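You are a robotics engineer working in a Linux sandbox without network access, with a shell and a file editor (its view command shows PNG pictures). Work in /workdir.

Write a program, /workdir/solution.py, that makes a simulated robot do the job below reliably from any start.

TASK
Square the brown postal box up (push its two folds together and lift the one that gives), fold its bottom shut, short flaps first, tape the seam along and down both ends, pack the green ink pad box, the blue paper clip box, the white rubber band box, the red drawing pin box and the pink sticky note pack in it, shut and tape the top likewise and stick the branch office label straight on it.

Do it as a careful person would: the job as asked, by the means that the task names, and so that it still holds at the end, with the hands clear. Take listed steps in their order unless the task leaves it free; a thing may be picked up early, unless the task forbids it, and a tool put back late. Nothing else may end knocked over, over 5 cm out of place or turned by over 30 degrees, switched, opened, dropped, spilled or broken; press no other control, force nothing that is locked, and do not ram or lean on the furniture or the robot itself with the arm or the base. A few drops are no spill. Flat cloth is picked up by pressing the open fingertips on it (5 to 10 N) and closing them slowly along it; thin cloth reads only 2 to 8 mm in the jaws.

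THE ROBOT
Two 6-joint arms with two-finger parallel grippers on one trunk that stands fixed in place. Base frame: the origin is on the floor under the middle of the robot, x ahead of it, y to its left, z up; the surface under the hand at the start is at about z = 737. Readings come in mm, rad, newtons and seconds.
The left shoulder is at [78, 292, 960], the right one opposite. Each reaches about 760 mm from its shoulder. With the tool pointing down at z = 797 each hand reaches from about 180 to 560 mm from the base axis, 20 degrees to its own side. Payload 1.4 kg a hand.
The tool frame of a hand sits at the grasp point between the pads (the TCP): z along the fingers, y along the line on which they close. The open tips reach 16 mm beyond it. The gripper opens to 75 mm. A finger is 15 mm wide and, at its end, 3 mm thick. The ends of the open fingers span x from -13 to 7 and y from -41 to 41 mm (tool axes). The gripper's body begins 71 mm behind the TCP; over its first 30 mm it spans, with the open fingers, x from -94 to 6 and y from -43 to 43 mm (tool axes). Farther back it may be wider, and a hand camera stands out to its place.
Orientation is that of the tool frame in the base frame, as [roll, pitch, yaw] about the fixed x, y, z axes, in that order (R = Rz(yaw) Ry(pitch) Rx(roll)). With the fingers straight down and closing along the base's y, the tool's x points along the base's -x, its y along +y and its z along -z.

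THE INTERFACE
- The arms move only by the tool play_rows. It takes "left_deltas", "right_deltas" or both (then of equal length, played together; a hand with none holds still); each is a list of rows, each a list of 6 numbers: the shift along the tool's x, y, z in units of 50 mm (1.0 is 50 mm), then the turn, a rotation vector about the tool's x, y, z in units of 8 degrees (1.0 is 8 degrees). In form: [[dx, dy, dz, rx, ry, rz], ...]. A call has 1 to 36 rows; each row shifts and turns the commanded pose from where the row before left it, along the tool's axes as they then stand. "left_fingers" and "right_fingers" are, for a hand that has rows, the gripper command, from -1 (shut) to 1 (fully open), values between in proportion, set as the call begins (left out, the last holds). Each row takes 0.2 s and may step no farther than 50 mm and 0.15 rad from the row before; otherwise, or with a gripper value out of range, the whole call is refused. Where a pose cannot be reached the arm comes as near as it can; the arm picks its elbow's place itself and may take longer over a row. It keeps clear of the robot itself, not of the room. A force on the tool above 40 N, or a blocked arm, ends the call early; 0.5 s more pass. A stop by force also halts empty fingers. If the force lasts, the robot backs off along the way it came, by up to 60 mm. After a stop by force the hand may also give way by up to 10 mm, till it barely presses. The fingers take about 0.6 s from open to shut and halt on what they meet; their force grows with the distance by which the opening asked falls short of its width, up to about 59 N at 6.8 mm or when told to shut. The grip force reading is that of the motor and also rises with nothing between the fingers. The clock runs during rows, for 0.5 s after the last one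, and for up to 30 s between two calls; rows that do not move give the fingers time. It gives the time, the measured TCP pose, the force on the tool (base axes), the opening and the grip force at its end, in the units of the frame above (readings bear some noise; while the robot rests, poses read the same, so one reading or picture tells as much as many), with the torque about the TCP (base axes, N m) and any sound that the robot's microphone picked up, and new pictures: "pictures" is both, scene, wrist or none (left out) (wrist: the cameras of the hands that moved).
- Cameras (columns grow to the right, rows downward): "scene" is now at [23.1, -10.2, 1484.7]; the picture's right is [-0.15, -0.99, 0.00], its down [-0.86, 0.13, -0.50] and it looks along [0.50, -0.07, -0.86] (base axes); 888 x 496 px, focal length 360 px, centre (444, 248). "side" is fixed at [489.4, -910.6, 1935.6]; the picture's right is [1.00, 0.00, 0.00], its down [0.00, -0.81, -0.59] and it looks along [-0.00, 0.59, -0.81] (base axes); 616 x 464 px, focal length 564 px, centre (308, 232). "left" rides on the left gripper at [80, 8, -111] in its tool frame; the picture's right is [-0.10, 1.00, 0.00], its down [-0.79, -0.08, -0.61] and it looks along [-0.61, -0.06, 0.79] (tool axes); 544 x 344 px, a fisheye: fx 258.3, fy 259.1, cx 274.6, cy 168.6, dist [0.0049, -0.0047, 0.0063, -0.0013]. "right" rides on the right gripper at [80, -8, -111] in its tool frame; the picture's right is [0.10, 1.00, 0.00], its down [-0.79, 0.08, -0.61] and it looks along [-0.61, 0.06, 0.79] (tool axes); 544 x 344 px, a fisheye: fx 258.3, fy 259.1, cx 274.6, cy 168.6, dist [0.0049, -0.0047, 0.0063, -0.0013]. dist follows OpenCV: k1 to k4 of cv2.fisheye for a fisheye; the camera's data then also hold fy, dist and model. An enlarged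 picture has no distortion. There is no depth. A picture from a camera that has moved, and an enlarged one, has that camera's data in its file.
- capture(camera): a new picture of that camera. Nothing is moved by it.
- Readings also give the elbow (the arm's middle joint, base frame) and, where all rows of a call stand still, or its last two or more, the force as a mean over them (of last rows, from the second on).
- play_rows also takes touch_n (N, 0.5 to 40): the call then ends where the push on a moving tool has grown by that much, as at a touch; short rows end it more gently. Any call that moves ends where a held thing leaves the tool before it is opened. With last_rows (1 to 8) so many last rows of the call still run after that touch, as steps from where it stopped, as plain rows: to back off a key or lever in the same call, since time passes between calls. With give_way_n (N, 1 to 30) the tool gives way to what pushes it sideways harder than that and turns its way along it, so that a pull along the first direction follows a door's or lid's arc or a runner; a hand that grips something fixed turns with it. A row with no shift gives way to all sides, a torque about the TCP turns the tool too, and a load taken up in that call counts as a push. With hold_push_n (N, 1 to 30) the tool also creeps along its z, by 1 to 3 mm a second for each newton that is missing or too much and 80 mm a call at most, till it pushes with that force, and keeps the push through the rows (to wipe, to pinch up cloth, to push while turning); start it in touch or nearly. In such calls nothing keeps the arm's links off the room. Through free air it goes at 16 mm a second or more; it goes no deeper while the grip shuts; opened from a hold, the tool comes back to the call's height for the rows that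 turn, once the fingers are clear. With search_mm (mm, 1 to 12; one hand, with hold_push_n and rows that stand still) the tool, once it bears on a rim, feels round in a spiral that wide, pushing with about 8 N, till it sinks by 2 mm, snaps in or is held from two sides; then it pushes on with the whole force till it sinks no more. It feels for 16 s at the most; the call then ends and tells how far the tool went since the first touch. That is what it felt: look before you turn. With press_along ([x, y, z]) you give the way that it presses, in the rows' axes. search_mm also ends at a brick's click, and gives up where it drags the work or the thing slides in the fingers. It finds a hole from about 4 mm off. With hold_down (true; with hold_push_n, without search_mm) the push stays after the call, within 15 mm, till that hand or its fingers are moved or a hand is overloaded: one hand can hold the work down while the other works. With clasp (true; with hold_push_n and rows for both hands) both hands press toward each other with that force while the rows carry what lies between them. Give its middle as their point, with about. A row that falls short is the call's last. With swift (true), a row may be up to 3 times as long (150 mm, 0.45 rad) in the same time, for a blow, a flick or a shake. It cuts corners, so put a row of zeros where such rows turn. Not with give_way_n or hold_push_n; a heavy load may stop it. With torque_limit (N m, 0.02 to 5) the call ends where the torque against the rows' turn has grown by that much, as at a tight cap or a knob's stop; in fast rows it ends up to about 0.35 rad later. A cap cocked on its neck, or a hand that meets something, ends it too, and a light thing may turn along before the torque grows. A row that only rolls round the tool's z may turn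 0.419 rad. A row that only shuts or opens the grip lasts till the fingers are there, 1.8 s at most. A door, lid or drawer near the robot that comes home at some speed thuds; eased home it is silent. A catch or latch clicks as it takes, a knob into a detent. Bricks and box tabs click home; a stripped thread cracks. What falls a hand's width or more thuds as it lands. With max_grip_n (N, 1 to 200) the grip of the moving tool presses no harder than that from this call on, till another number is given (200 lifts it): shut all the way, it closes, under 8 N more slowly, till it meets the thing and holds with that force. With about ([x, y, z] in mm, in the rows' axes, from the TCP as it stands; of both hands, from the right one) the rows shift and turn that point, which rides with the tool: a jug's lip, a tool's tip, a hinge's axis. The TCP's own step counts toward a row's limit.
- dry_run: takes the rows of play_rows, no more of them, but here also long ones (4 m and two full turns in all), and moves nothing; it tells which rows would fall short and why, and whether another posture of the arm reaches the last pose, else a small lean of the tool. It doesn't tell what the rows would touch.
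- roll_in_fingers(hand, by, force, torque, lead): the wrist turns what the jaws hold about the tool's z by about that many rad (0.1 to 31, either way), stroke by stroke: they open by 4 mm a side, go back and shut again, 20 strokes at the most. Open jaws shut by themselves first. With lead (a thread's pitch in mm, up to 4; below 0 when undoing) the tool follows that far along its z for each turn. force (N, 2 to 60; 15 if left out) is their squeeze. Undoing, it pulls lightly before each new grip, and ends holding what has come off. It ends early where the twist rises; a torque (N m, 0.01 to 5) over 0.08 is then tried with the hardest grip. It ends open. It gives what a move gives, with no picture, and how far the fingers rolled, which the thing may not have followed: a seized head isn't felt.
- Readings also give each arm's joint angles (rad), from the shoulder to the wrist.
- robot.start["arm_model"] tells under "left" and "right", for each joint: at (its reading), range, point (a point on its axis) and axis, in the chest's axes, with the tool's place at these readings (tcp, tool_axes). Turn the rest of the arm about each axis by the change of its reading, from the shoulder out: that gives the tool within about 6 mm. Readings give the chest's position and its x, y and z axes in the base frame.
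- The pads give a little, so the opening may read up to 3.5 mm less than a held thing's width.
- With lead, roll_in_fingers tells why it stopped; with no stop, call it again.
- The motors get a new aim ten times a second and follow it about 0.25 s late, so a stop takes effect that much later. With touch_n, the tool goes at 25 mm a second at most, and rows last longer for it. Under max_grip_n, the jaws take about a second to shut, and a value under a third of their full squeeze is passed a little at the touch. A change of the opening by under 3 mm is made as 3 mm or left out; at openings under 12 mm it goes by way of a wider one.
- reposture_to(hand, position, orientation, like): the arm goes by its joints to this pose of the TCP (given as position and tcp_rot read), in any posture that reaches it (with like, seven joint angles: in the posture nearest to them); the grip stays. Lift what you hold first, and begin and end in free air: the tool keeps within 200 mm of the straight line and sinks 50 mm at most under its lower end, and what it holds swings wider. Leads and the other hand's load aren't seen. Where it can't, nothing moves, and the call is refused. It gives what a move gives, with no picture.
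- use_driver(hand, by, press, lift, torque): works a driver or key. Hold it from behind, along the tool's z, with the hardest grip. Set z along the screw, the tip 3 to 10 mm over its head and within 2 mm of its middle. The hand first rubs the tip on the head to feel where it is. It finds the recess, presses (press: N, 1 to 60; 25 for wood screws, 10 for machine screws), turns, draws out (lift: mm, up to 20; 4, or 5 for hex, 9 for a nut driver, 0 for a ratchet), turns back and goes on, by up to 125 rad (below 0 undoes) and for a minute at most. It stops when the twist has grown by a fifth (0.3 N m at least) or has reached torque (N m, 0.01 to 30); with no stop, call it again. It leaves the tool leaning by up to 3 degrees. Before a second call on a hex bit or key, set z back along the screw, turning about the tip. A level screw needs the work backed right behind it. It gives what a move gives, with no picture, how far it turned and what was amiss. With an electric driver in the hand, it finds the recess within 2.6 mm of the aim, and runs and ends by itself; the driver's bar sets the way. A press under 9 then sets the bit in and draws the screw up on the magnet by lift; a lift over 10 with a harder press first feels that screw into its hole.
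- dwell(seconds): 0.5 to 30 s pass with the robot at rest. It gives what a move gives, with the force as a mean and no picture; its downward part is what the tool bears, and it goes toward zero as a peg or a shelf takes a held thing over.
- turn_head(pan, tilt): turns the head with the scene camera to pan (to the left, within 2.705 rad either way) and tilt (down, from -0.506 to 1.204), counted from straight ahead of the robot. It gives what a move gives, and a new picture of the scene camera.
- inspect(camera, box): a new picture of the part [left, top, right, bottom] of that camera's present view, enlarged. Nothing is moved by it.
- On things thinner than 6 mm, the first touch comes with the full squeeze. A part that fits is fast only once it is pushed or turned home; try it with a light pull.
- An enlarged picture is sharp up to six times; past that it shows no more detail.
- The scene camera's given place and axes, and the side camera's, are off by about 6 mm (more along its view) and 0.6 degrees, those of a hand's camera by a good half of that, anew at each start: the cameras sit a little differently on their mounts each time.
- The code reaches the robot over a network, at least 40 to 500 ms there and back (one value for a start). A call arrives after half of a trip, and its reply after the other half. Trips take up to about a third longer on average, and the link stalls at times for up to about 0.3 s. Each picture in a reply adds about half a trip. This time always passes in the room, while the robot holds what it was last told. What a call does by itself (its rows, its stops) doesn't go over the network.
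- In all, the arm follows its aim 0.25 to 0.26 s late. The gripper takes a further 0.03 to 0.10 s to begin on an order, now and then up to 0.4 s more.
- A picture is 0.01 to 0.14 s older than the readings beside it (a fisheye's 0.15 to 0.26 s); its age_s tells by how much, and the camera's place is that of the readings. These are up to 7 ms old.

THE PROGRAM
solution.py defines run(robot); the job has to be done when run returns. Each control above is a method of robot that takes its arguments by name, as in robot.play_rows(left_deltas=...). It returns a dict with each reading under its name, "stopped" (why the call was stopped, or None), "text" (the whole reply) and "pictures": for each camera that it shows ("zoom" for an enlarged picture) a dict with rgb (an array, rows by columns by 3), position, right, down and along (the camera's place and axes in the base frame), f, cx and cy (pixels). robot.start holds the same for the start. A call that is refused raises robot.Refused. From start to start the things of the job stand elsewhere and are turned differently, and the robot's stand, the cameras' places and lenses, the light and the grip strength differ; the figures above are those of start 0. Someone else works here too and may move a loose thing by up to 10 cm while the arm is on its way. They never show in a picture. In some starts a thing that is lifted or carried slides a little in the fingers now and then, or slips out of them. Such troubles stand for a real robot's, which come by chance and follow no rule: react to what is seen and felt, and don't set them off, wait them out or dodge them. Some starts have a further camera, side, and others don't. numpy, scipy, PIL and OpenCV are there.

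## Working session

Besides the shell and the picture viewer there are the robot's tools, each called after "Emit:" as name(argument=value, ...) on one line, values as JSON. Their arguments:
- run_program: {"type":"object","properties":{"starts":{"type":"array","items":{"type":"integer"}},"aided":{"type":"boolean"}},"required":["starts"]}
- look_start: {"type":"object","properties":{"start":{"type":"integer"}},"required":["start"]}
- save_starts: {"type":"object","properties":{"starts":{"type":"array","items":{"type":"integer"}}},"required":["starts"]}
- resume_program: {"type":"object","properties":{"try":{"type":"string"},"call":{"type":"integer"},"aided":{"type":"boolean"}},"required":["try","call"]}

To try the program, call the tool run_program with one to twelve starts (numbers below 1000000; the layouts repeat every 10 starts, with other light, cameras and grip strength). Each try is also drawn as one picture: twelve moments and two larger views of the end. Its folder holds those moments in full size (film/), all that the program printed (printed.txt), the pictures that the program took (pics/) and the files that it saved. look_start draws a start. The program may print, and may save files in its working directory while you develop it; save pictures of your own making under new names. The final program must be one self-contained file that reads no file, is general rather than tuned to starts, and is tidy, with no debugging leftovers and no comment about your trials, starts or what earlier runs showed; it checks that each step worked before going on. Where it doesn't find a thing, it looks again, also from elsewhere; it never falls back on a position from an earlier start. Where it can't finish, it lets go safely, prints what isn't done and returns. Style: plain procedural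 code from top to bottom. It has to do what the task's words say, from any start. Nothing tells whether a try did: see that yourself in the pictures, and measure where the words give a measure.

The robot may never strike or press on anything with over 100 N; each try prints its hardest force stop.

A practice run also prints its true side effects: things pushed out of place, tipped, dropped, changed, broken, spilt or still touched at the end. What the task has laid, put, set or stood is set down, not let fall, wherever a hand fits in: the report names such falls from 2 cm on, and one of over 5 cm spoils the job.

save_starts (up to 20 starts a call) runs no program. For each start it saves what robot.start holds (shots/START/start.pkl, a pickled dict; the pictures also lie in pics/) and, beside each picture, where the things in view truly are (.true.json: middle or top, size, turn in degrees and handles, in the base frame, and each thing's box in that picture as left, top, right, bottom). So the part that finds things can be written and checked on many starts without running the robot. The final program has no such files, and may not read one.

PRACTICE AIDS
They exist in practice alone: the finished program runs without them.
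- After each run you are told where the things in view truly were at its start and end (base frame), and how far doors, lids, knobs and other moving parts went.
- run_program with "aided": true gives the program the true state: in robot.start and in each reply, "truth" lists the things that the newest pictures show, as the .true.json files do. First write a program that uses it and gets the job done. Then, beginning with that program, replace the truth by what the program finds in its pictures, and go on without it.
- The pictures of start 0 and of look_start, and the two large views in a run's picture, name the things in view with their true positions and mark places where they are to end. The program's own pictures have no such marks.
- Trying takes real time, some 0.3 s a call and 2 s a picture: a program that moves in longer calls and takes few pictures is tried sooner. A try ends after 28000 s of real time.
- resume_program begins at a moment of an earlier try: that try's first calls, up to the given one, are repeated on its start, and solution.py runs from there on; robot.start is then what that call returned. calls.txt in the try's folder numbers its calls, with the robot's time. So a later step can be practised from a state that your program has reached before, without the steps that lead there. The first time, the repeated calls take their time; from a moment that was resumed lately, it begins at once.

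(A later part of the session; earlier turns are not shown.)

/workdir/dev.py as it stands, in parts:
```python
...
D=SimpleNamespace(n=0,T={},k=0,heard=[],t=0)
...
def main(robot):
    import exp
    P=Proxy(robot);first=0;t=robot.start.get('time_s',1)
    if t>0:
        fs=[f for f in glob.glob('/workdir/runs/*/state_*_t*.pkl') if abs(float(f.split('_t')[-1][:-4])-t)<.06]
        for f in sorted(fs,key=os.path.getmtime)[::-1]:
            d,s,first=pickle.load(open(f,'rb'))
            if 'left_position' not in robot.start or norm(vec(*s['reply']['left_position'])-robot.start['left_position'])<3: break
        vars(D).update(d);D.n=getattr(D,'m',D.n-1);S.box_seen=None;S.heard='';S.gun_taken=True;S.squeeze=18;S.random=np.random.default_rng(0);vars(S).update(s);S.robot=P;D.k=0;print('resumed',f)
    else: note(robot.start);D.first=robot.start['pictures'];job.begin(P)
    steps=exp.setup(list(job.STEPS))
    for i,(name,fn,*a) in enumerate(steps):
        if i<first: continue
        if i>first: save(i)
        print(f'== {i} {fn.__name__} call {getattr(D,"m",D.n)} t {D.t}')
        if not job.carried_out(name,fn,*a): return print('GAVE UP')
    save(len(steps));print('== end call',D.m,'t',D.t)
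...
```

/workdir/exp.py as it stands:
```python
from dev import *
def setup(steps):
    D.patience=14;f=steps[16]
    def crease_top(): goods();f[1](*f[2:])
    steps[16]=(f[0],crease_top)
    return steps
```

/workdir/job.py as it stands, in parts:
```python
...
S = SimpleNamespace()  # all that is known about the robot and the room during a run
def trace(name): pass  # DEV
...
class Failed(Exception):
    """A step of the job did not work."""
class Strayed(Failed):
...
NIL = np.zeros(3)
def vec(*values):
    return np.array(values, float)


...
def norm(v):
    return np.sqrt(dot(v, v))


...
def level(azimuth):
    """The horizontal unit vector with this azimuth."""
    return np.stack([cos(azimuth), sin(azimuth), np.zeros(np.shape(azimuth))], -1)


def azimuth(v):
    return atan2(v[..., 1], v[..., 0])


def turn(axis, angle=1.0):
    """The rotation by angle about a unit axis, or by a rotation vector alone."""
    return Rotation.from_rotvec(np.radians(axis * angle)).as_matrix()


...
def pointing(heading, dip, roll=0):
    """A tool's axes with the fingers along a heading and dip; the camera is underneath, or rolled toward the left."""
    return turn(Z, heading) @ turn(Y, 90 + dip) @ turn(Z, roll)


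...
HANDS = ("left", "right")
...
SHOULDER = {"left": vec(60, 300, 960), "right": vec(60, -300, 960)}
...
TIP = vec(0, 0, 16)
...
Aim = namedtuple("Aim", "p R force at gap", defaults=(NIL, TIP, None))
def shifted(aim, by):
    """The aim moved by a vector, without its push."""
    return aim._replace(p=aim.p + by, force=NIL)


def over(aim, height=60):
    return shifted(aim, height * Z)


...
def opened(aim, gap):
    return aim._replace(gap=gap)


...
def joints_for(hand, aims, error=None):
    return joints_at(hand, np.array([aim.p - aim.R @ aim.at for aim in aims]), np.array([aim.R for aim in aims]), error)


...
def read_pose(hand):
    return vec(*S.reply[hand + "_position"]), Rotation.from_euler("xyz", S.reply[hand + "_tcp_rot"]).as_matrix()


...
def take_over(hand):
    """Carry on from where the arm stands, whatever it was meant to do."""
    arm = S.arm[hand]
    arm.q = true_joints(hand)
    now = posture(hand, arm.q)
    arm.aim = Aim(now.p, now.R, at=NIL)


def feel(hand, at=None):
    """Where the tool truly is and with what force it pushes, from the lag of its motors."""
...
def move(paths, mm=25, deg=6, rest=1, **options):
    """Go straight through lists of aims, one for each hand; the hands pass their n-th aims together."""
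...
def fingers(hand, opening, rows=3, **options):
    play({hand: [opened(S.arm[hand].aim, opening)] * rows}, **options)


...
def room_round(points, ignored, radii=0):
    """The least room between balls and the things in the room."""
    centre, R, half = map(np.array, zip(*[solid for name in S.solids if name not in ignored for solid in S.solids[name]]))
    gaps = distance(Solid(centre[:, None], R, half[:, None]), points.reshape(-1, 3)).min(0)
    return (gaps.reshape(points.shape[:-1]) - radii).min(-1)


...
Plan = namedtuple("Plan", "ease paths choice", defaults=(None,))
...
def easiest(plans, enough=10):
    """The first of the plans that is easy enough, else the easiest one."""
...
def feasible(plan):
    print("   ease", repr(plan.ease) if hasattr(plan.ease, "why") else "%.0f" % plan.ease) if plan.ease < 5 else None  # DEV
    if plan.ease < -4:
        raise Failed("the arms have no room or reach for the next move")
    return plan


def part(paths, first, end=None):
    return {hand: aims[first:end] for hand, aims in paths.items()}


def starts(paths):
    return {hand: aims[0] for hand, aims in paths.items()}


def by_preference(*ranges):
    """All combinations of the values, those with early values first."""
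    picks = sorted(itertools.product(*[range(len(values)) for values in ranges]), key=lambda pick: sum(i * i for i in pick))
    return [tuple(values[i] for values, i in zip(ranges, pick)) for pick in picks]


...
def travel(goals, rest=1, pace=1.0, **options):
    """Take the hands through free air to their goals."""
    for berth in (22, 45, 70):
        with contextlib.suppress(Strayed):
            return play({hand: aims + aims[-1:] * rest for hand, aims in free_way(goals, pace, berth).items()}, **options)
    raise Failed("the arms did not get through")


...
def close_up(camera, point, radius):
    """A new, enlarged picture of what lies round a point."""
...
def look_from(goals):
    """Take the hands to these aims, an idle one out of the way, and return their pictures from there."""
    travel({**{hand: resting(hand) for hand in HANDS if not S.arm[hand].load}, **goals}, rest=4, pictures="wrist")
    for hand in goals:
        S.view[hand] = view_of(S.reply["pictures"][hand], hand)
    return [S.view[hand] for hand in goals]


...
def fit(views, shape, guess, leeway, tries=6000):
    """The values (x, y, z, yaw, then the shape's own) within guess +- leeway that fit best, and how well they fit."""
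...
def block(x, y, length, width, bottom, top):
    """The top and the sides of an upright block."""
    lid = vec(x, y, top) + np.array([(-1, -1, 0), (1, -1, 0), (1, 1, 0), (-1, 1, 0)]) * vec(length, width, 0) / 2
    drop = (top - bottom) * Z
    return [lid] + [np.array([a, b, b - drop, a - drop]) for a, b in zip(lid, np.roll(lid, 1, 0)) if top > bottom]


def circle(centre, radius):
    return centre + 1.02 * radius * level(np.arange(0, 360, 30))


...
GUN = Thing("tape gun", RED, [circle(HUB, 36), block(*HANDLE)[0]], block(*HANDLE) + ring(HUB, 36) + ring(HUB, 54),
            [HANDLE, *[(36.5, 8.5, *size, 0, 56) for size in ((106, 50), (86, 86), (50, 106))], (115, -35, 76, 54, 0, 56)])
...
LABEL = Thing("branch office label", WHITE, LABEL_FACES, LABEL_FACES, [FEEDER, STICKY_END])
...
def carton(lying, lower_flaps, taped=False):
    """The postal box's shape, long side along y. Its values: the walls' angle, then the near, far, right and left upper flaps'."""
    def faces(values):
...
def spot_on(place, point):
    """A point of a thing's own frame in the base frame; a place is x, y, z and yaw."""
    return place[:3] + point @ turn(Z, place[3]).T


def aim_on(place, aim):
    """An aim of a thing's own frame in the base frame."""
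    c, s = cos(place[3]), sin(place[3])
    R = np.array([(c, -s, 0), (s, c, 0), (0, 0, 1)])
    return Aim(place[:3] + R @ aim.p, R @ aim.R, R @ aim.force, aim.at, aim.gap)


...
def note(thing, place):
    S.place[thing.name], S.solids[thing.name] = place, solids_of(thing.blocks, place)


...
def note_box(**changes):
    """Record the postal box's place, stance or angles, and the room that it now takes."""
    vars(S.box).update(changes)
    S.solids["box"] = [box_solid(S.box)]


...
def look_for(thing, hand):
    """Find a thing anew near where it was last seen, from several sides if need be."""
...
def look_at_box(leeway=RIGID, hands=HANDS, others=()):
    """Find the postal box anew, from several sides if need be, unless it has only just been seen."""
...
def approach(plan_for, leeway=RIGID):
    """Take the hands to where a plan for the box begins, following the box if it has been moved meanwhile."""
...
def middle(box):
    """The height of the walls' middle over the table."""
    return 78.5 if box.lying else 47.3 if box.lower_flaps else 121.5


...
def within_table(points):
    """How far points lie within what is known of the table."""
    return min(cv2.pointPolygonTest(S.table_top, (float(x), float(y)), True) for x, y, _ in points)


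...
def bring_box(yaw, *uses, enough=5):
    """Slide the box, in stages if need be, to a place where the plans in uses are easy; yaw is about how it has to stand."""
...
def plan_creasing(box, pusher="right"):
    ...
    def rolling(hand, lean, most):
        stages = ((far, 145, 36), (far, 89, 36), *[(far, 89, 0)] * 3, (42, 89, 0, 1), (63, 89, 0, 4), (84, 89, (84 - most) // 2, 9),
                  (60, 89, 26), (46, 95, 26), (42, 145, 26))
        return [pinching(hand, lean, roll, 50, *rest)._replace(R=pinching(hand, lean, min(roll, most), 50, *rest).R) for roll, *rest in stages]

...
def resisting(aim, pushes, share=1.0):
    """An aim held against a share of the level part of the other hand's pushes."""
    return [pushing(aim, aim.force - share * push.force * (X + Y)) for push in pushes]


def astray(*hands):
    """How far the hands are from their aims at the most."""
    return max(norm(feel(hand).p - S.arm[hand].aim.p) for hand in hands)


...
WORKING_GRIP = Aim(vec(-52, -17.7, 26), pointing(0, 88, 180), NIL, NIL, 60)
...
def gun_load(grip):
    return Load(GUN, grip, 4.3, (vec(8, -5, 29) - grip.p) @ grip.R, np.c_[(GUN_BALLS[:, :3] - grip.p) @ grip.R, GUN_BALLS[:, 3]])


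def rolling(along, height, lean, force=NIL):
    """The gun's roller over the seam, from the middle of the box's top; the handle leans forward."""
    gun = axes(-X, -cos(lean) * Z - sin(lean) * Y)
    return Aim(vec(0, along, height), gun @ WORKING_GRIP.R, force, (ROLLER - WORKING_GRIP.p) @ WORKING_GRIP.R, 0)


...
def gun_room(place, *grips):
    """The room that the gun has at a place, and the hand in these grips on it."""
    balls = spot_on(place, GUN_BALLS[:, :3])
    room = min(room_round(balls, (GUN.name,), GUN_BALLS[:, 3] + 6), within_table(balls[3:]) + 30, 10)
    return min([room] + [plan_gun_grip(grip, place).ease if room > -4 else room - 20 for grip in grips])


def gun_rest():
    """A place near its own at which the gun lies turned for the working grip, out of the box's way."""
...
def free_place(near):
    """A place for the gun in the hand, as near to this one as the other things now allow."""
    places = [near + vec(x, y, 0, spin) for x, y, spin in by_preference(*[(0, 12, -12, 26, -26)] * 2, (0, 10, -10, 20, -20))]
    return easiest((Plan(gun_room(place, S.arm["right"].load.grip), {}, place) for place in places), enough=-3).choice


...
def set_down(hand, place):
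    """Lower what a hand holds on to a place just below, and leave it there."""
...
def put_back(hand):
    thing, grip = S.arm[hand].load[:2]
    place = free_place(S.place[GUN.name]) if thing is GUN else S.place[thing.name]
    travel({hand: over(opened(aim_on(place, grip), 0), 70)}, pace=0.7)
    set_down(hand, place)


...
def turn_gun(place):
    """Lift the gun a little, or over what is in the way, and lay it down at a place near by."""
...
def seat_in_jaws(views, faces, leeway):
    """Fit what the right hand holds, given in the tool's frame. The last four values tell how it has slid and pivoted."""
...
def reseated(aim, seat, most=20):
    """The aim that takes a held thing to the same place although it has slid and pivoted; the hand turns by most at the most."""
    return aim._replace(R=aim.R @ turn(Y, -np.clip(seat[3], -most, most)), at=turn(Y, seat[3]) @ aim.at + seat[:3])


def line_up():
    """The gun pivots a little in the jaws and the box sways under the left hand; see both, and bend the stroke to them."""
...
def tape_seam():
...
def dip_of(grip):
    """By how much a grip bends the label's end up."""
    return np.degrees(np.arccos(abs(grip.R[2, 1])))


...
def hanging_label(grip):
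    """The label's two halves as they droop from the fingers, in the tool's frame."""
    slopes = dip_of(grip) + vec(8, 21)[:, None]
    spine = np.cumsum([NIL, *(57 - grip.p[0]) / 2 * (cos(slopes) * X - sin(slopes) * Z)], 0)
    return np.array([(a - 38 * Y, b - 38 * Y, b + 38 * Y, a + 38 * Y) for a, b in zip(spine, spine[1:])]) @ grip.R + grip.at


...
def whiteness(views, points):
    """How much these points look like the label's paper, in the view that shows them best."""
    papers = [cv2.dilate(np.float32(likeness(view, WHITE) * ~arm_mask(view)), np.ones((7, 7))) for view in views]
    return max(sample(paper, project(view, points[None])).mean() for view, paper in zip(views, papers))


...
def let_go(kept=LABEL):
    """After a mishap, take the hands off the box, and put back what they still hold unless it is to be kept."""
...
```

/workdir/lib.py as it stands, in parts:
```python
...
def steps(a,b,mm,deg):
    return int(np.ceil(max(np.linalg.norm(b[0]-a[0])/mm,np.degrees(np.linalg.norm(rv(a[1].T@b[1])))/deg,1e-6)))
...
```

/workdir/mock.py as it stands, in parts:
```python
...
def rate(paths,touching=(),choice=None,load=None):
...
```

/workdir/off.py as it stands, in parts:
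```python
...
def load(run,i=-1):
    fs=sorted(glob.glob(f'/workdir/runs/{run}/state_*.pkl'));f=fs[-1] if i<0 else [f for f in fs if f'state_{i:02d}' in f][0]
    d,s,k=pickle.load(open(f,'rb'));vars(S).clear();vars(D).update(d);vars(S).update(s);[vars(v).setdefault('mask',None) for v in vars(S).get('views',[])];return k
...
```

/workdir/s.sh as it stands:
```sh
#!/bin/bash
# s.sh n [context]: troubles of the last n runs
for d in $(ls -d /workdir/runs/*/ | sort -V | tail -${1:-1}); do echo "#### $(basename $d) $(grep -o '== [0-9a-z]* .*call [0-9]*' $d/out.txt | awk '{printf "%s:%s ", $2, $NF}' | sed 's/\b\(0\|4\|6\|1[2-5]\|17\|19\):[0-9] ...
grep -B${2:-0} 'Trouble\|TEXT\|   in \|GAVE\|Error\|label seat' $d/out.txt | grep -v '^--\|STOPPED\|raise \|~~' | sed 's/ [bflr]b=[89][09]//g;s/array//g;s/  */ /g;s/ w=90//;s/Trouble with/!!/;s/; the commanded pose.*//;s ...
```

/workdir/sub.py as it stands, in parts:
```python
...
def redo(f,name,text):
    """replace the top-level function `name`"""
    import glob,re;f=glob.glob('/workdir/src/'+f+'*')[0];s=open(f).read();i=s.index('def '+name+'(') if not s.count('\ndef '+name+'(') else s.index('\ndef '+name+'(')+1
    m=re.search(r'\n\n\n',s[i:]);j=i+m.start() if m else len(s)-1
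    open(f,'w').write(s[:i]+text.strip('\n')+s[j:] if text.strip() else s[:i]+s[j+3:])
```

```bash
cd /workdir && ./ed <<'EOF'
redo('55','ring','''def rim(line):
    """A closed line, as thin faces."""
    after = np.roll(line, 1, -2)
    return np.stack([line, after, after + 0.01, line + 0.01], -2)


def ring(centre, radius):
    return list(rim(circle(centre, radius)))
''')
sub('40','def look_from(goals):','def look_from(goals, pace=1.0):')
sub('40','**goals}, rest=4, pictures="wrist")','**goals}, 4, pace, pictures="wrist")')
sub('70','''                    + [np.array([(20, -43, 5), (141, -62, 5), (141, -62, 53), (20, -43, 53)])])''','''                    + [np.array([(20, -43, 5), (141, -62, 5), (141, -62, 53), (20, -43, 53)])] + block(*HANDLE))''')
redo('70','seat_in_jaws','''def seat_in_jaws(views, shape, leeway, least):
    """How what the right hand holds has slid and pivoted. Its shape is given in the tool's frame and may have further values."""
    tool = feel("right", NIL)

    def held(seats):
        return tool.p + (shape(seats[:, 4:]) @ turn(Y, -seats[:, 3:4])[:, None] + seats[:, None, None, :3]) @ tool.R.T
    values, _, quality = fit(views, held, np.zeros(4 + len(leeway)), np.r_[np.zeros(4), leeway], 3000)
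    print("   seat", values[4:], "q %.2f" % quality)  # DEV
    S.seats = getattr(S, "seats", [])[-1:] + [(views, tool, S.arm["right"].load.grip)]  # DEV
    return values[4:8] * (quality > least)
''')
redo('70','line_up','''def line_up(views):
    """The gun may have pivoted in the jaws and the box sways under the left hand; see both, and bend the stroke to them."""
    expected = S.box.place + vec(0, 0, middle(S.box) - 47.3, 0)
    scene = close_up("scene", spot_on(expected, vec(0, -70, 130)), 170)
    place = fit([scene], carton(False, 90), np.r_[expected, 90 * (WALLS + FLAPS)], np.r_[12, 12, 1, 4, RIGID], 600).values[:4]
    print("   line up", (place - expected), end="")  # DEV
    seat = seat_in_jaws(views + [scene], lambda _: (GUN_RIMS - WORKING_GRIP.p) @ WORKING_GRIP.R, vec(6, 4, 6, 15), 0.08)
    top, seat = place + vec(0, 0, 2 * 47.3, 0), seat * (0, 0, 1, 1)
    return [[[aim_on(top, reseated(aim, seat, 6)) for aim in leg] for leg in half] for half in (FIRST_HALF, SECOND_HALF)]
''')
sub('70','''    travel({"right": first["right"], "left": over(hold, 70)}, pace=0.7)
''','''    views = look_from({"right": first["right"], "left": over(hold, 70)}, pace=0.7)
''')
sub('70','second_half = line_up()','second_half = line_up(views)')
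sub('70','''rolling(-114, 24, 10), rolling(-98, 20, 10)],
              [rolling(-96, 12, 10), rolling(-94, 12, 10, ON_TOP),''','''rolling(-114, 24, 10), rolling(-96, 20, 10)],
              [rolling(-93, 12, 10), rolling(-91, 12, 10, ON_TOP),''')
sub('70','''        if quality > 0.22 and norm(place - expected) < 7:
            break
    return aim_on(expected, grip)''','''        if quality > 0.22 and norm(place - expected) < 7:
            note(thing, expected + 0.7 * (place - expected))
            break
    return aim_on(S.place[thing.name], grip)''')
sub('80','point = vec(-41 - min(abs(heading) / 6, 7),','point = vec(-43 - min(abs(heading) / 6, 7),')
redo('80','hanging_label','''def hanging_label(grip, bends=np.zeros((1, 2))):
    """The outline of the label as it hangs from the fingers, in the tool's frame, for each row of further droop and twist."""
    droop, twist = bends.T[..., None, None]
    slopes = droop * vec(0, 0, 1, 1, 1)[:, None] + vec(0, 0, 4, 10, 17)[:, None]
    lengths = np.diff(np.r_[grip.p[0], -57, np.linspace(grip.p[0], 57, 4)])[:, None]
    spine = np.cumsum(lengths * (cos(slopes) * X - sin(slopes) * Z), 1)
    across = cos(twist) * Y + sin(twist) * Z
    outline = np.hstack([spine + (38 - grip.p[1]) * across, (spine - (38 + grip.p[1]) * across)[:, ::-1]])
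    return outline @ turn(Y, -dip_of(grip)) @ grip.R + grip.at
''')
sub('80','''    fingers("right", 0, rows=5, max_grip_n=200)
    corners = hanging_label(grip)[:, 1:3].reshape(-1, 3)
    S.arm["right"].load = Load(LABEL, grip, 0, NIL, np.c_[corners, [15] * len(corners)])
''','''    S.arm["right"].load = Load(LABEL, grip, 0, NIL, np.c_[hanging_label(grip)[0, 2:-2], [15] * 6])
    for squeeze in (6, 200):  # slowly at first, lest a fingertip strike the feeder's edge
        fingers("right", 0, rows=7, max_grip_n=squeeze)
''')
sub('80','''    faces, way, pressing = hanging_label(arm.load.grip), S.labelling["right"], S.labelling["left"][0]
''','''    grip, way, pressing = arm.load.grip, S.labelling["right"], S.labelling["left"][0]
''')
sub('80','''    tool = feel("right", NIL)
    blank = tool.p + (0.8 * faces[:, 1:3] + 0.2 * faces.mean((0, 1))).reshape(-1, 3) @ tool.R.T
''','''    tool, outline = feel("right", NIL), hanging_label(grip)[0]
    blank = tool.p + (0.8 * outline[2:-2] + 0.2 * outline.mean(0)) @ tool.R.T
''')
sub('80','''    values, _, quality = seat_in_jaws(views, faces, vec(10, 10, 10, 20))
    print("   label seat", values[4:], "q %.2f white %.2f" % (quality, whiteness(views, blank)))  # DEV
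    S.label_views = views, tool, arm.load.grip  # DEV
''','''    print("   label white %.2f" % whiteness(views, blank), end="")  # DEV
    seat = seat_in_jaws(views, lambda bends: rim(hanging_label(grip, bends)), vec(9, 6, 9, 20, 12, 12), 0.25)
''')
sub('80','reseated(aim, values[4:] * (quality > 0.25 and abs(values[7]) > 2))','reseated(aim, seat * (1, 0, 1, 1))')
redo('64','crease_short_flap','''def spread_far_flap(pusher, holder):
    """Bend the far flap outward a little; if it leans inward, it bars the short flaps' way."""
    start, hold = S.arm[pusher].aim, shifted(S.arm[holder].aim, NIL)
    walls = S.box.place + vec(0, 0, middle(S.box), 0)
    way = [Aim(spot_on(walls, vec(x, -45 * SIDE[pusher], z)), start.R, force * level(walls[3]), TIP, 0)
           for x, z, force in ((35, 140, 0), (40, 103, 0), (64, 103, 0), (90, 101, 5), (91, 101, 5))]
    way = [over(opened(start, 0), 40), *way, *way[::-1], over(start, 40)]
    move({pusher: way, holder: resisting(hold, way)}, mm=10)


def crease_short_flap(pusher, holder):
    """Fold one short flap while the other hand holds the near long flap; the two fingertips also press the box square."""
    leeway, folded = vec(15, 8, 8, 50, 50), True
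    bring_box(azimuth(S.home), *FOLDING, enough=5 if pusher == "right" else -1)
    paths = approach(lambda: plan_creasing(S.box, pusher), leeway)
    move({holder: paths[holder][1:2]}, mm=14)
    fingers(holder, 0, rows=5, max_grip_n=35)
    for push in (paths[pusher][1:3], paths[pusher][3:4], paths[pusher][4:5], paths[pusher][5:7]):
        folded = folded and astray(pusher) < 22 and 1 < gap(holder) < 9
        if folded:
            move({pusher: push, holder: resisting(paths[holder][2], push)}, mm=7, rest=2)
    trace("push")  # DEV
    move({pusher: paths[pusher][7:] if folded else paths[pusher][:1], holder: paths[holder][2:3]}, mm=14)
    if not folded and 1 < gap(holder) < 9:
        spread_far_flap(pusher, holder)
    fingers(holder, 44)
    move({holder: paths[holder][:1]})
    note_box(angles=vec(88, 0, 0, 45 * (folded or pusher == "left"), 45 * (folded and pusher == "left")))
    look_at_box(leeway)
    if not folded or S.box.angles[3 + (pusher == "left")] < 28:
        raise Failed("the short flap did not fold")
''')
EOF
sed -i 's/\\|label seat/\\| seat /' s.sh; cat mock.py | head -60; cat mocks.sh
```

```text
"""kinematic mock of the whole job on the true layouts: python3 mock.py [-v] layouts..."""
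from off import *
import json,io
V='-v' in sys.argv
def truth(n):
    T={}
    for m in(n,n+10,n+20,n+30):
        for f in glob.glob(f'/workdir/shots/{m}/pics/*.true.json'):
            j=json.load(open(f))
            for t in (j if isinstance(j,list) else j['things']): T.setdefault(t['name'].replace('brown postal box ',''),t)
    return T
LAY={0:(417,-60,-99,359,-502,-75),1:(568,119,-65,605,-331,-74),2:(469,143,-76,580,-300,-52),3:(478,71,-102,406,-366,-100),4:(556,168,-80,691,-254,-83),5:(402,53,-83,471,-401,-57),6:(457,-46,-87,492,-503,-90),7:(441,-59,-105,344,-509,-75),8:(458,-89,-111,320,-496,-99),9:(481,-118,-94,451,-566,-80)}
M=SimpleNamespace()
def why(covers):
    r={'arms':between(*covers['left'],*covers['right']).min()}
    for h,(c,ra) in covers.items():
        r[h[0]+'self']=between(c[:,:10],ra[:10],c[:,14:],ra[14:]).min()
        for n in S.solids:
            k=slice(4,23) if n=='box' or n in M.touch else slice(4,None)
            for so in S.solids[n]:
                if n=='box' and M.nobox: continue
                r[h[0]+':'+n[:6]]=min(r.get(h[0]+':'+n[:6],99),(distance(so,c[:,k])-ra[k]).min())
    return r
def play(paths,**o):
    S.heard+='rip';M.rows+=max(map(len,paths.values()))+3.5;M.calls+=1;S.reply=[];cov={}
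    for h in HANDS:
        a=paths.get(h,[S.arm[h].aim]);q,m=joints_for(h,a);cov[h]=cover(h,q,[x.gap for x in a])
        i=m.argmin();j=np.minimum(q[i]-JOINT_MIN,JOINT_MAX-q[i]);k=h[0]+(f'q{j.argmin()+1}' if j.min()<=m[i] else 'reach');M.r[k]=min(M.r.get(k,99),m[i])
        S.arm[h].q,S.arm[h].aim=q[-1],a[-1]
        if a[-1].gap is not None: M.was[h]=S.arm[h].gap or M.was[h];S.arm[h].gap=a[-1].gap
    for k,v in why(cov).items(): M.r[k]=min(M.r.get(k,99),v)
job.play=play;job.settle=lambda *a,**k:None;job.feel=lambda h,at=None:S.arm[h].aim;job.close_up=lambda *a:None
job.look_from=lambda g:(job.travel({**{h:resting(h) for h in HANDS if not S.arm[h].load},**g}),[])[1];job.fit_box=lambda v,l,*a:(l[0]>50 and note_box(angles=90*WALLS),True)[1];job.find=lambda t,*a,**k:S.place[t.name]
off_fit=job.fit;job.fit=lambda v,s,g,*a:Fit(g,1,1);D.trace=False;job.gap=lambda h:3 if M.was[h] in(44,36) else 21.8 if h=='right' else M.was[h]-20
for name in ('bare_stretches','check_tape','check_packed','check_label','check_feeder'): setattr(job,name,lambda *a,**k:None)
job.line_up=lambda :[[[aim_on(S.box.place+vec(0,0,middle(S.box)+47.3,0),a) for a in l] for l in h] for h in (FIRST_HALF,SECOND_HALF)]
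job.whiteness=lambda *a:1;job.check_label=lambda:label_place(S.box)
def setup(n):
    T=truth(n);vars(S).clear();S.table=T['green ink pad box']['centre'][2]-19;S.place={};S.box_seen=0;S.heard='';S.rubbing=None;S.squeeze=18;S.random=np.random.default_rng(0);S.reply=1;L=LAY[n];M.was={h:75 for h in HANDS}
    S.solids={"robot": solids_of([PLATFORM, MAST], np.zeros(4))}
    S.arm={h:SimpleNamespace(error=USUAL_ERROR,load=None,gap=75,heading=np.zeros(6),q=vec(*SURVEY[-1])) for h in HANDS}
    for h in HANDS: p=posture(h,S.arm[h].q);S.arm[h].aim=Aim(p.p,p.R,at=NIL)
    for g in GOODS: t=T[g.name];job.note(g,vec(*t['centre'][:2],S.table+8,wrap(t['yaw']+90,180)))
    G={0:(357,-327,-9),1:(577,-171,13),4:(603,-110,15),6:(447,-336,2),8:(382,-359,-10),9:(448,-388,-5)}.get(n,(*spot_on(vec(*L[:2],0,L[2]+90),vec(0,-280,0))[:2],L[2]+90));t=T.get('red tape gun',dict(centre=G,yaw=G[2]));job.note(GUN,vec(*t['centre'][:2],S.table,t['yaw']));job.note(LABEL,vec(*L[3:5],S.table,L[5]+90))
    c=vec(*L[:2],S.table,L[2]+90);S.box=SimpleNamespace(place=np.r_[spot_on(c,75*Y),c[3]],lying=True,lower_flaps=0,angles=2*WALLS);note_box()
    g=np.array([S.place[x.name] for x in GOODS]);S.solids['wall']=solids_of([(0,410,2000,400,-500,1000)],g.mean(0))
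    S.solids['card']=solids_of([(300,0,200,460,0,100),(340,0,200,460,0,200),(380,0,200,460,0,290)],c);note_homes()
class E(float):
    def __repr__(s): return '%d%s'%(max(s,-99),s.why)
    def __add__(s,o): return mk(float(s)+o,s.why)
def mk(v,w): e=E(v);e.why=w;return e
_rate=job.rate
def rate(paths,touching=(),choice=None,load=None):
    P=_rate(paths,touching,choice,load);r={};cov={}
    for h,a in paths.items():
        q,m=joints_for(h,a);i=m.argmin();j=np.minimum(q[i]-JOINT_MIN,JOINT_MAX-q[i]);k=j.argmin()
        r[h[0]+(f'q{k+1}'+'-+'[int(q[i,k]>(JOINT_MIN+JOINT_MAX)[k]/2)] if j.min()<=m[i] else 'reach')+f'@{i}']=m[i]-1
        if P.ease<-15 and m.min()<-15: break
        cov[h]=c,ra=cover(h,q,[x.gap for x in a],load if h=='right' else None)
        def put(n,v): r[f'{h[0]}:{n}@{v.argmin()}']=v.min()
#!/bin/bash
cd /workdir; echo ${@:-0 1 2 3 4 5 6 7 8 9} | tr ' ' '\n' | OMP_NUM_THREADS=1 OPENBLAS_NUM_THREADS=1 xargs -P2 -I{} sh -c 'python3 mock.py $V {} > /tmp/mock_{}.txt 2>&1'
for n in ${@:-0 1 2 3 4 5 6 7 8 9}; do grep -v ' pack .*} $' /tmp/mock_$n.txt | grep -v '^    \|^  File' | grep -v "s {'lself': -2} $" | awk '!/pack_next/||!s[$NF]++' | grep -v ' square_up\|  sim '; done
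```

```bash
cd /workdir && grep -h "find tape" runs/10[5-9]*/out.txt runs/110*/out.txt | awk '{print $NF}' | sort -n | head -12 | tr '\n' ' '; echo; grep -h "find [gbwrp][rlhei]" runs/10[5-9]*/out.txt runs/110*/out.txt | awk '{print $NF"/"$(NF-2)$2}' | sort -n | head -24 | tr '\n' ' '; ./ed <<'EOF'
redo('70','reach_for','''def fetch(thing, hand):
    """Draw a thing toward a hand's shoulder, with slanting jaws shut lightly on it."""
    place, (x, y, _, width, bottom, _) = S.place[thing.name], thing.blocks[0]

    def plan(heading, dip, roll, swing):
        here = aim_on(place, Aim(vec(x, y, bottom + 12), turn(X, roll) @ pointing(heading, dip), NIL, TIP, width + 23))
        pull = 80 * level(azimuth(SHOULDER[hand] - here.p) + swing)
        there, body = shifted(here, pull), spot_on(place, np.vstack(thing.faces)) + pull
        way = [over(here), here] + [opened(here, 0)] * 6 + [opened(there, 0)] + [there] * 3 + [over(there)]
        room = min(room_round(body, (thing.name,)), within_table([there.p]) + 30)
        return Plan(min(rate({hand: way}, (thing.name, "table")).ease, max(room, -3)), {hand: way}, pull)
    rolls = (0, 20, -20, 38, -38) if thing is GUN else (0, 10, -10)
    _, paths, pull = feasible(easiest(itertools.starmap(plan, by_preference((0, 180), (58, 70), rolls, (0, 35, -35)))))
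    travel(starts(paths))
    move(part(paths, 1), mm=10, max_grip_n=10)
    note(thing, place + np.r_[pull, 0])


def bring_in_reach(thing, hand, grip):
    """Find a thing, and fetch it if it has come to lie too far off for a grip; returns its place."""
    for _ in range(4):
        look_for(thing, hand)
        aim = aim_on(S.place[thing.name], grip)
        if joints_for(hand, [aim])[1][0] > -6:
            return S.place[thing.name]
        if thing is LABEL or norm((aim.p - SHOULDER[hand])[:2]) < 400:
            break
        fetch(thing, hand)
    raise Failed(f"the {thing.name} lies out of this grip's reach")


def reach_for(thing, hand, grip, back):
    """Take a hand to where its way to a grip on a thing begins, and see that the thing has stayed where it was."""
    planned = S.place[thing.name]
    for _ in range(2):
        expected = bring_in_reach(thing, hand, grip)
        if norm(expected - planned) > 20:
            raise Failed(f"the {thing.name} has been moved")
        views = look_from({hand: aim_on(expected, shifted(grip, back))})
        place, _, quality = fit(views, lambda _: np.array([thing.faces]), expected, vec(20, 20, 3, 10), 600)
        print("   stays", place - expected, "q %.2f" % quality)  # DEV
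        if quality > 0.22 and norm(place - expected) < 7:
            note(thing, expected + 0.7 * (place - expected))
            break
    return aim_on(S.place[thing.name], grip)
''')
sub('70','place = free_place(S.place[GUN.name]) if thing is GUN','place = free_place(S.gun_rest) if thing is GUN')
redo('70','turn_gun','''def turn_gun(near):
    """Lift the gun a little, or over what is in the way, and lay it down at a place near by."""
    S.gun_rest, start, place, grip = near, S.place[GUN.name], free_place(near), S.arm["right"].load.grip
    if abs(place[3] - start[3]) > 160 or min(gun_room(start + (place - start) * share, grip) for share in (0.25, 0.5, 0.75)) < -4:
        move({"right": [over(S.arm["right"].aim, 90)]}, mm=12)
        return put_back("right")
    move({"right": [over(S.arm["right"].aim, 15)]}, mm=8)
    move({"right": [over(opened(aim_on(place, grip), 0), 15)]}, mm=12, deg=5)
    set_down("right", place)
''')
sub('70','turn_gun(free_place(S.gun_home))','turn_gun(S.gun_home)')
sub('70','def gun_rest():','def turned_place():')
sub('70','turn_gun(gun_rest())','turn_gun(turned_place())')
sub('70','''def tape_seam():
''','''def tape_seam():
    if GUN.name not in S.solids:
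        look_for(GUN, "right")
''')
sub('55','S.home, S.gun_home, S.gun_taken = np.r_[spot_on(S.box.place, -75 * Y), S.box.place[3]], S.place[GUN.name], False','''S.home = np.r_[spot_on(S.box.place, -75 * Y), S.box.place[3]]
    S.gun_home, S.gun_rest, S.gun_taken = S.place[GUN.name], S.place[GUN.name], False''')
EOF
sed -i 's/vars(S).update(s);S.robot=P/S.gun_rest=s["place"].get(GUN.name);vars(S).update(s);S.robot=P/' dev.py; sed -i 's/job.look_from=lambda g:/job.look_from=lambda g,pace=1:/;s/job.line_up=lambda :/job.line_up=lambda v:/' mock.py; cat off.py; ./mocks.sh 0 3 5 8 | grep -v "16 crease.*box\|label.*branch" | cut -c1-150
```

```text
0.13 0.13 0.23 0.23 0.24 0.24 0.24 0.25 0.25 0.25 0.25 0.25 
0.08/0.33branc 0.09/0.38branc 0.09/0.39branc 0.09/0.40branc 0.10/0.37branc 0.12/0.29branc 0.12/0.30branc 0.12/0.30branc 0.13/0.34branc 0.14/0.37branc 0.16/0.35branc 0.17/0.38branc 0.17/0.50red 0.18/0.77pink 0.19/0.77pink 0.20/0.68red 0.20/0.82pink 0.23/0.79pink 0.24/0.80pink 0.25/0.77pink 0.25/0.78branc 0.26/0.78pink 0.27/0.65red 0.28/0.38red """offline helpers"""
import sys,glob,os;sys.path.insert(0,'/workdir')
from dev import *
import dev,job
def load(run,i=-1):
    fs=sorted(glob.glob(f'/workdir/runs/{run}/state_*.pkl'));f=fs[-1] if i<0 else [f for f in fs if f'state_{i:02d}' in f][0]
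    d,s,k=pickle.load(open(f,'rb'));vars(S).clear();vars(D).update(d);vars(S).update(s);[vars(v).setdefault('mask',None) for v in vars(S).get('views',[])];return k
def sheet(ims,cols,name='a',w=None):
    ims=[cv2.resize(i,(w,int(i.shape[0]*w/i.shape[1])),interpolation=cv2.INTER_AREA) if w else i for i in ims]
    H=max(i.shape[0] for i in ims);W=max(i.shape[1] for i in ims);M=np.zeros((H*-(-len(ims)//cols),W*cols,3),np.uint8)
    for k,i in enumerate(ims): M[k//cols*H:k//cols*H+i.shape[0],k%cols*W:k%cols*W+i.shape[1]]=i if i.ndim==3 else i[...,None]
    Image.fromarray(M).save(f'/workdir/v/{name}.png')
def patch_views():
    V=S.views
    for i,v in enumerate(V):
        if hasattr(v,'covers'): continue
        k=(i if v.camera!='scene' else 10)//2*2;v.covers=[cover(h,V[k+j].q[None]) for j,h in enumerate(HANDS)]
        if v.camera!='scene': v.meant=posture(v.camera,v.q)
def draw(v,shape,values,im=None,col=(0,255,255),crop=0):
    im=v.rgb.copy() if im is None else im;F=placed(shape(values[None,4:]),values[None])[0]
    P=F.reshape(-1,1,3)+(np.roll(F,1,1)-F).reshape(-1,1,3)*np.linspace(0,1,12)[:,None];u=project(v,P)[~hidden(v,P,F)]
    for p in u.round().astype(int): cv2.circle(im,tuple(map(int,p)),0 if v.bend is not None else 1,col,-1)
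    if crop:
        c=(u.max(0)+u.min(0))/2;s=crop/(np.ptp(u,axis=0).max()*1.25+10);im=cv2.warpAffine(im,np.c_[np.eye(2)*s,crop/2-c*s],(crop,crop))
    return im
L 0 [417. -60. 736.  -9.]
  20 turn_for_taping [  6 -87  45] 23s  2rq4-@6
  21 tape_seam [  6 -87  45] 2s  2rq4-@6
L 3 [478.  71. 750. -12.]
L 5 [402.  53. 732.   7.]
  2 stand_up [-42 -42 -13] 29s  4r:rob@0
  20 turn_for_taping [ 48 -77  41] 14s  2r:rob@6
  21 tape_seam [ 48 -77  41] 1s  2r:rob@6
L 8 [458. -89. 734. -21.]
  20 turn_for_taping [  0 141  90] 31s  2rq4-@6
  21 tape_seam [  0 141  90] 1s  2rq4-@6
```

```bash
cd /workdir && ./ed <<'EOF'
sub('55','return place if quality > 0.12 else None','return place if quality > max(0.12, 0.075 / best) else None')
EOF
python3 - <<'EOF'
s=open('/workdir/dev.py').read()
s=s.replace("        for f in sorted(fs,key","        fs=fs or glob.glob('/workdir/runs/'+exp.STATE)\n        for f in sorted(fs,key")
open('/workdir/dev.py','w').write(s)
EOF
cat full.py; cat > exp.py <<'EOF'
from dev import *
STATE='110_start120/state_08*'
def setup(steps):
    D.patience=8
    S.reply=S.robot.start
    S.arm['right'].sent=Aim(*read_pose('right'),at=NIL);S.arm['left'].sent=Aim(*read_pose('left'),at=NIL)
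    for h in HANDS: take_over(h)
    S.arm['right'].load=gun_load(WORKING_GRIP);del S.solids[GUN.name];S.gun_taken=True;S.gun_rest=vec(264.4,-261.3,740.6,109.5)
    let_go()
    return steps[:9]
EOF
```

```text
from dev import *
def setup(steps):
    D.patience=14;f=steps[16]
    def crease_top(): goods();f[1](*f[2:])
    steps[16]=(f[0],crease_top)
    return steps
```

Emit:
resume_program(try="110_start120", call=161, aided=true)

```text
start 120: the program ran to its end; ended at 553 s after 61 calls; force stops 0; side effects: none; picture: runs/111_start120/film.png
truly, at the start (base frame, mm): green ink pad box middle [494.0, 313.0, 764.0], turned -99.0 degrees; brown postal box inside top [389.0, 20.0, 823.0], turned -99.0 degrees; blue paper clip box middle [385.0, 330.0, 766.0], turned -99.0 degrees; white rubber band box middle [547.0, 213.0, 768.0], turned -99.0 degrees; red drawing pin box middle [367.0, 242.0, 767.0], turned -99.0 degrees; pink sticky note pack middle [454.0, 228.0, 769.0], turned -99.0 degrees; branch office label middle [359.0, -502.0, 820.0], turned -75.0 degrees; brown postal box back bottom flap middle [323.0, -121.0, 756.0], turned to 0.0 degrees (shut 90.0, open 0.0); brown postal box back wall middle [405.0, -134.0, 756.0], turned to 178.0 degrees (shut 90.0, open 0.0); brown postal box front bottom flap middle [345.0, 27.0, 747.0], turned to 0.0 degrees (shut 90.0, open 0.0); brown postal box right wall middle [400.0, -169.0, 749.0], turned to 2.0 degrees (shut 90.0, open 0.0); brown postal box left bottom flap middle [355.0, 61.0, 753.0], turned to 0.0 degrees (shut 90.0, open 0.0); brown postal box left wall middle [434.0, 49.0, 753.0], turned to 2.0 degrees (shut 90.0, open 0.0); brown postal box back top flap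 middle [488.0, -147.0, 756.0], turned to 0.0 degrees (shut 90.0, open 0.0); brown postal box right top flap middle [479.0, -181.0, 749.0], turned to -0.0 degrees (shut 90.0, open 0.0); brown postal box front top flap middle [511.0, 1.0, 747.0], turned to 0.0 degrees (shut 90.0, open 0.0)
truly, at the end (base frame, mm): brown postal box middle [399.0, -119.0, 866.0], turned -25.0 degrees; green ink pad box middle [494.0, 313.0, 764.0], turned -99.0 degrees; brown postal box inside top [432.0, -49.0, 906.0], turned -25.0 degrees; blue paper clip box middle [385.0, 330.0, 766.0], turned -99.0 degrees; white rubber band box middle [547.0, 213.0, 768.0], turned -99.0 degrees; red drawing pin box middle [367.0, 242.0, 767.0], turned -99.0 degrees; pink sticky note pack middle [454.0, 228.0, 769.0], turned -99.0 degrees; branch office label middle [359.0, -502.0, 820.0], turned -75.0 degrees; brown postal box front bottom flap middle [412.0, -91.0, 935.0], turned to 52.3 degrees (shut 90.0, open 0.0); brown postal box right bottom flap middle [500.0, -81.0, 910.0], turned to 87.0 degrees (shut 90.0, open 0.0); brown postal box right wall middle [534.0, -98.0, 866.0], turned to 89.0 degrees (shut 90.0, open 0.0); brown postal box back bottom flap middle [457.0, -3.0, 941.0], turned to 39.4 degrees (shut 90.0, open 0.0); brown postal box left bottom flap middle [366.0, -19.0, 909.0], turned to 87.9 degrees (shut 90.0, open 0.0); brown postal box front top flap middle [399.0, -118.0, 782.0], turned to 0.9 degrees (shut 90.0, open 0.0); brown postal box back wall middle [467.0, 19.0, 866.0], turned to 91.0 degrees (shut 90.0, open 0.0); brown postal box left wall middle [332.0, -2.0, 866.0], turned to 89.0 degrees (shut 90.0, open 0.0)
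truly, parts that move: brown postal box back bottom flap turns from 90 (shut) to 0 (open) degrees: 0 at the start, -13.2 to 79 on the way, 39.4 at the end; brown postal box back wall turns from 90 (shut) to 0 (open) degrees: 178 at the start, 45 to 178 on the way, 91 at the end; brown postal box front bottom flap turns from 90 (shut) to 0 (open) degrees: 0 at the start, -0.9 to 90.3 on the way, 52.3 at the end; brown postal box right wall turns from 90 (shut) to 0 (open) degrees: 2 at the start, 2 to 135 on the way, 89 at the end; brown postal box left bottom flap turns from 90 (shut) to 0 (open) degrees: 0 at the start, 0 to 110.2 on the way, 87.9 at the end; brown postal box left wall turns from 90 (shut) to 0 (open) degrees: 2 at the start, 2 to 135 on the way, 89 at the end; brown postal box back top flap turns from 90 (shut) to 0 (open) degrees: 0 at the start, -3.4 to 1 on the way, 0.6 at the end; brown postal box right top flap turns from 90 (shut) to 0 (open) degrees: -0 at the start, -0 to -0 on the way, 0 at the end
```

```bash
cd /workdir && sed 's/  */ /g' runs/111_start120/out.txt | cut -c1-170
```

```text
resumed /workdir/runs/105_start104/state_08_146_t417.1.pkl
== 8 tape_seam call 147 t 419.2
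 find tape [ 562. -311.2 742.4 -40.6] m 0.28 q 0.01
 find tape [ 580.7 -389.1 741.1 114.5] m 0.36 q 0.11
 find tape [ 621.7 -355.2 743. 121.8] m 0.33 q 0.33
 find tape [ 595.4 -360.8 738. 126. ] m 0.29 q 0.05
Trouble with taping the bottom: the tape gun was not found.
154 in tape_seam look_for
155 trouble [-136.3 26.7 0.9] yaw-3.6 w=89 fb=52 rb=87 | 
 find tape [ 561.4 -312.2 742. -38.7] m 0.26 q 0.01
 find tape [ 621.8 -355.8 744.6 121.8] m 0.36 q 0.08
 find tape [ 621.8 -355.4 743.6 121.8] m 0.34 q 0.33
 find tape [ 595.6 -362. 737.9 125.3] m 0.31 q 0.04
Trouble with taping the bottom: the tape gun was not found.
164 in tape_seam look_for
165 trouble [-136.3 26.7 0.9] yaw-3.6 w=89 fb=52 rb=87 | 
 find tape [ 561.3 -313.1 743.3 -38.1] m 0.25 q 0.01
 find tape [ 580.7 -389.3 741.4 114.2] m 0.36 q 0.11
 find tape [ 621.8 -355.3 743.2 121.8] m 0.34 q 0.33
 find tape [ 591.6 -362.9 741. 125. ] m 0.31 q 0.05
Trouble with taping the bottom: the tape gun was not found.
174 in tape_seam look_for
175 trouble [-136.3 26.7 0.9] yaw-3.6 w=89 fb=52 rb=87 | 
 find tape [ 561.3 -313.6 744.3 -37.8] m 0.26 q 0.02
 find tape [ 621.9 -356.2 745.4 121.8] m 0.36 q 0.08
 find tape [ 621.8 -355.4 743.5 121.8] m 0.30 q 0.33
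 find tape [ 595.8 -361.3 738. 125.6] m 0.30 q 0.05
Trouble with taping the bottom: the tape gun was not found.
184 in tape_seam look_for
185 trouble [-136.3 26.7 0.9] yaw-3.6 w=89 fb=52 rb=87 | 
 find tape [ 561.6 -311.5 741.4 -39.4] m 0.25 q 0.02
 find tape [ 621.7 -354.9 742.5 121.8] m 0.36 q 0.08
 find tape [ 621.7 -355.2 743. 121.8] m 0.26 q 0.33
 find tape [ 595.9 -361.6 738. 125.9] m 0.28 q 0.05
Trouble with taping the bottom: the tape gun was not found.
194 in tape_seam look_for
195 trouble [-136.3 26.7 0.9] yaw-3.6 w=89 fb=52 rb=87 | 
 find tape [ 561.4 -312.9 743.2 -38.4] m 0.26 q 0.02
 find tape [ 621.9 -356. 744.8 121.8] m 0.37 q 0.08
 find tape [ 621.6 -354.7 742.1 121.8] m 0.26 q 0.09
Trouble with taping the bottom: the tape gun was not found.
203 in tape_seam look_for
204 trouble [-136.2 26.8 0.8] yaw-3.6 w=89 bb=39 fb=52 lb=87 rb=87 | 
GAVE UP
```

```bash
cd /workdir && sed -i "s|fs=fs or glob.glob('/workdir/runs/'+exp.STATE)|fs=glob.glob('/workdir/runs/'+exp.STATE) if hasattr(exp,'STATE') else fs|" dev.py
```

```text
(no output)
```

Emit:
resume_program(try="110_start120", call=161, aided=true)

```text
start 120: the program ran to its end; ended at 605 s after 90 calls; force stops 0; side effects: none; picture: runs/112_start120/film.png
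truly, at the start (base frame, mm): green ink pad box middle [494.0, 313.0, 764.0], turned -99.0 degrees; brown postal box inside top [389.0, 20.0, 823.0], turned -99.0 degrees; blue paper clip box middle [385.0, 330.0, 766.0], turned -99.0 degrees; white rubber band box middle [547.0, 213.0, 768.0], turned -99.0 degrees; red drawing pin box middle [367.0, 242.0, 767.0], turned -99.0 degrees; pink sticky note pack middle [454.0, 228.0, 769.0], turned -99.0 degrees; branch office label middle [359.0, -502.0, 820.0], turned -75.0 degrees; brown postal box back bottom flap middle [323.0, -121.0, 756.0], turned to 0.0 degrees (shut 90.0, open 0.0); brown postal box back wall middle [405.0, -134.0, 756.0], turned to 178.0 degrees (shut 90.0, open 0.0); brown postal box front bottom flap middle [345.0, 27.0, 747.0], turned to 0.0 degrees (shut 90.0, open 0.0); brown postal box right wall middle [400.0, -169.0, 749.0], turned to 2.0 degrees (shut 90.0, open 0.0); brown postal box left bottom flap middle [355.0, 61.0, 753.0], turned to 0.0 degrees (shut 90.0, open 0.0); brown postal box left wall middle [434.0, 49.0, 753.0], turned to 2.0 degrees (shut 90.0, open 0.0); brown postal box back top flap middle [488.0, -147.0, 756.0], turned to 0.0 degrees (shut 90.0, open 0.0); brown postal box right top flap middle [479.0, -181.0, 749.0], turned to -0.0 degrees (shut 90.0, open 0.0); brown postal box front top flap middle [511.0, 1.0, 747.0], turned to 0.0 degrees (shut 90.0, open 0.0)
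truly, at the end (base frame, mm): brown postal box middle [399.0, -119.0, 866.0], turned -25.0 degrees; green ink pad box middle [494.0, 313.0, 764.0], turned -99.0 degrees; brown postal box inside top [432.0, -49.0, 906.0], turned -25.0 degrees; blue paper clip box middle [385.0, 330.0, 766.0], turned -99.0 degrees; white rubber band box middle [547.0, 213.0, 768.0], turned -99.0 degrees; red drawing pin box middle [367.0, 242.0, 767.0], turned -99.0 degrees; pink sticky note pack middle [454.0, 228.0, 769.0], turned -99.0 degrees; branch office label middle [359.0, -502.0, 820.0], turned -75.0 degrees; red tape gun middle [310.0, -260.0, 774.0], turned 100.0 degrees; label feeder middle [384.0, -496.0, 782.0], turned -75.0 degrees; brown postal box front top flap middle [399.0, -118.0, 782.0], turned to 0.9 degrees (shut 90.0, open 0.0); brown postal box right wall middle [534.0, -98.0, 866.0], turned to 89.0 degrees (shut 90.0, open 0.0); brown postal box right top flap middle [534.0, -98.0, 786.0], turned to 0.0 degrees (shut 90.0, open 0.0); brown postal box right bottom flap middle [500.0, -81.0, 910.0], turned to 87.0 degrees (shut 90.0, open 0.0); brown postal box front bottom flap middle [412.0, -91.0, 935.0], turned to 52.3 degrees (shut 90.0, open 0.0); goods board middle [465.0, 272.0, 749.0], turned -99.0 degrees
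truly, parts that move: brown postal box back bottom flap turns from 90 (shut) to 0 (open) degrees: 0 at the start, 0 to 39.4 on the way, 39.4 at the end; brown postal box back wall turns from 90 (shut) to 0 (open) degrees: 178 at the start, 91 to 178 on the way, 91 at the end; brown postal box front bottom flap turns from 90 (shut) to 0 (open) degrees: 0 at the start, 0 to 52.3 on the way, 52.3 at the end; brown postal box right wall turns from 90 (shut) to 0 (open) degrees: 2 at the start, 2 to 89 on the way, 89 at the end; brown postal box left bottom flap turns from 90 (shut) to 0 (open) degrees: 0 at the start, 0 to 87.9 on the way, 87.9 at the end; brown postal box left wall turns from 90 (shut) to 0 (open) degrees: 2 at the start, 2 to 89 on the way, 89 at the end; brown postal box back top flap turns from 90 (shut) to 0 (open) degrees: 0 at the start, 0 to 0 on the way, 0 at the end; brown postal box right top flap turns from 90 (shut) to 0 (open) degrees: -0 at the start, -0 to -0 on the way, 0 at the end
```

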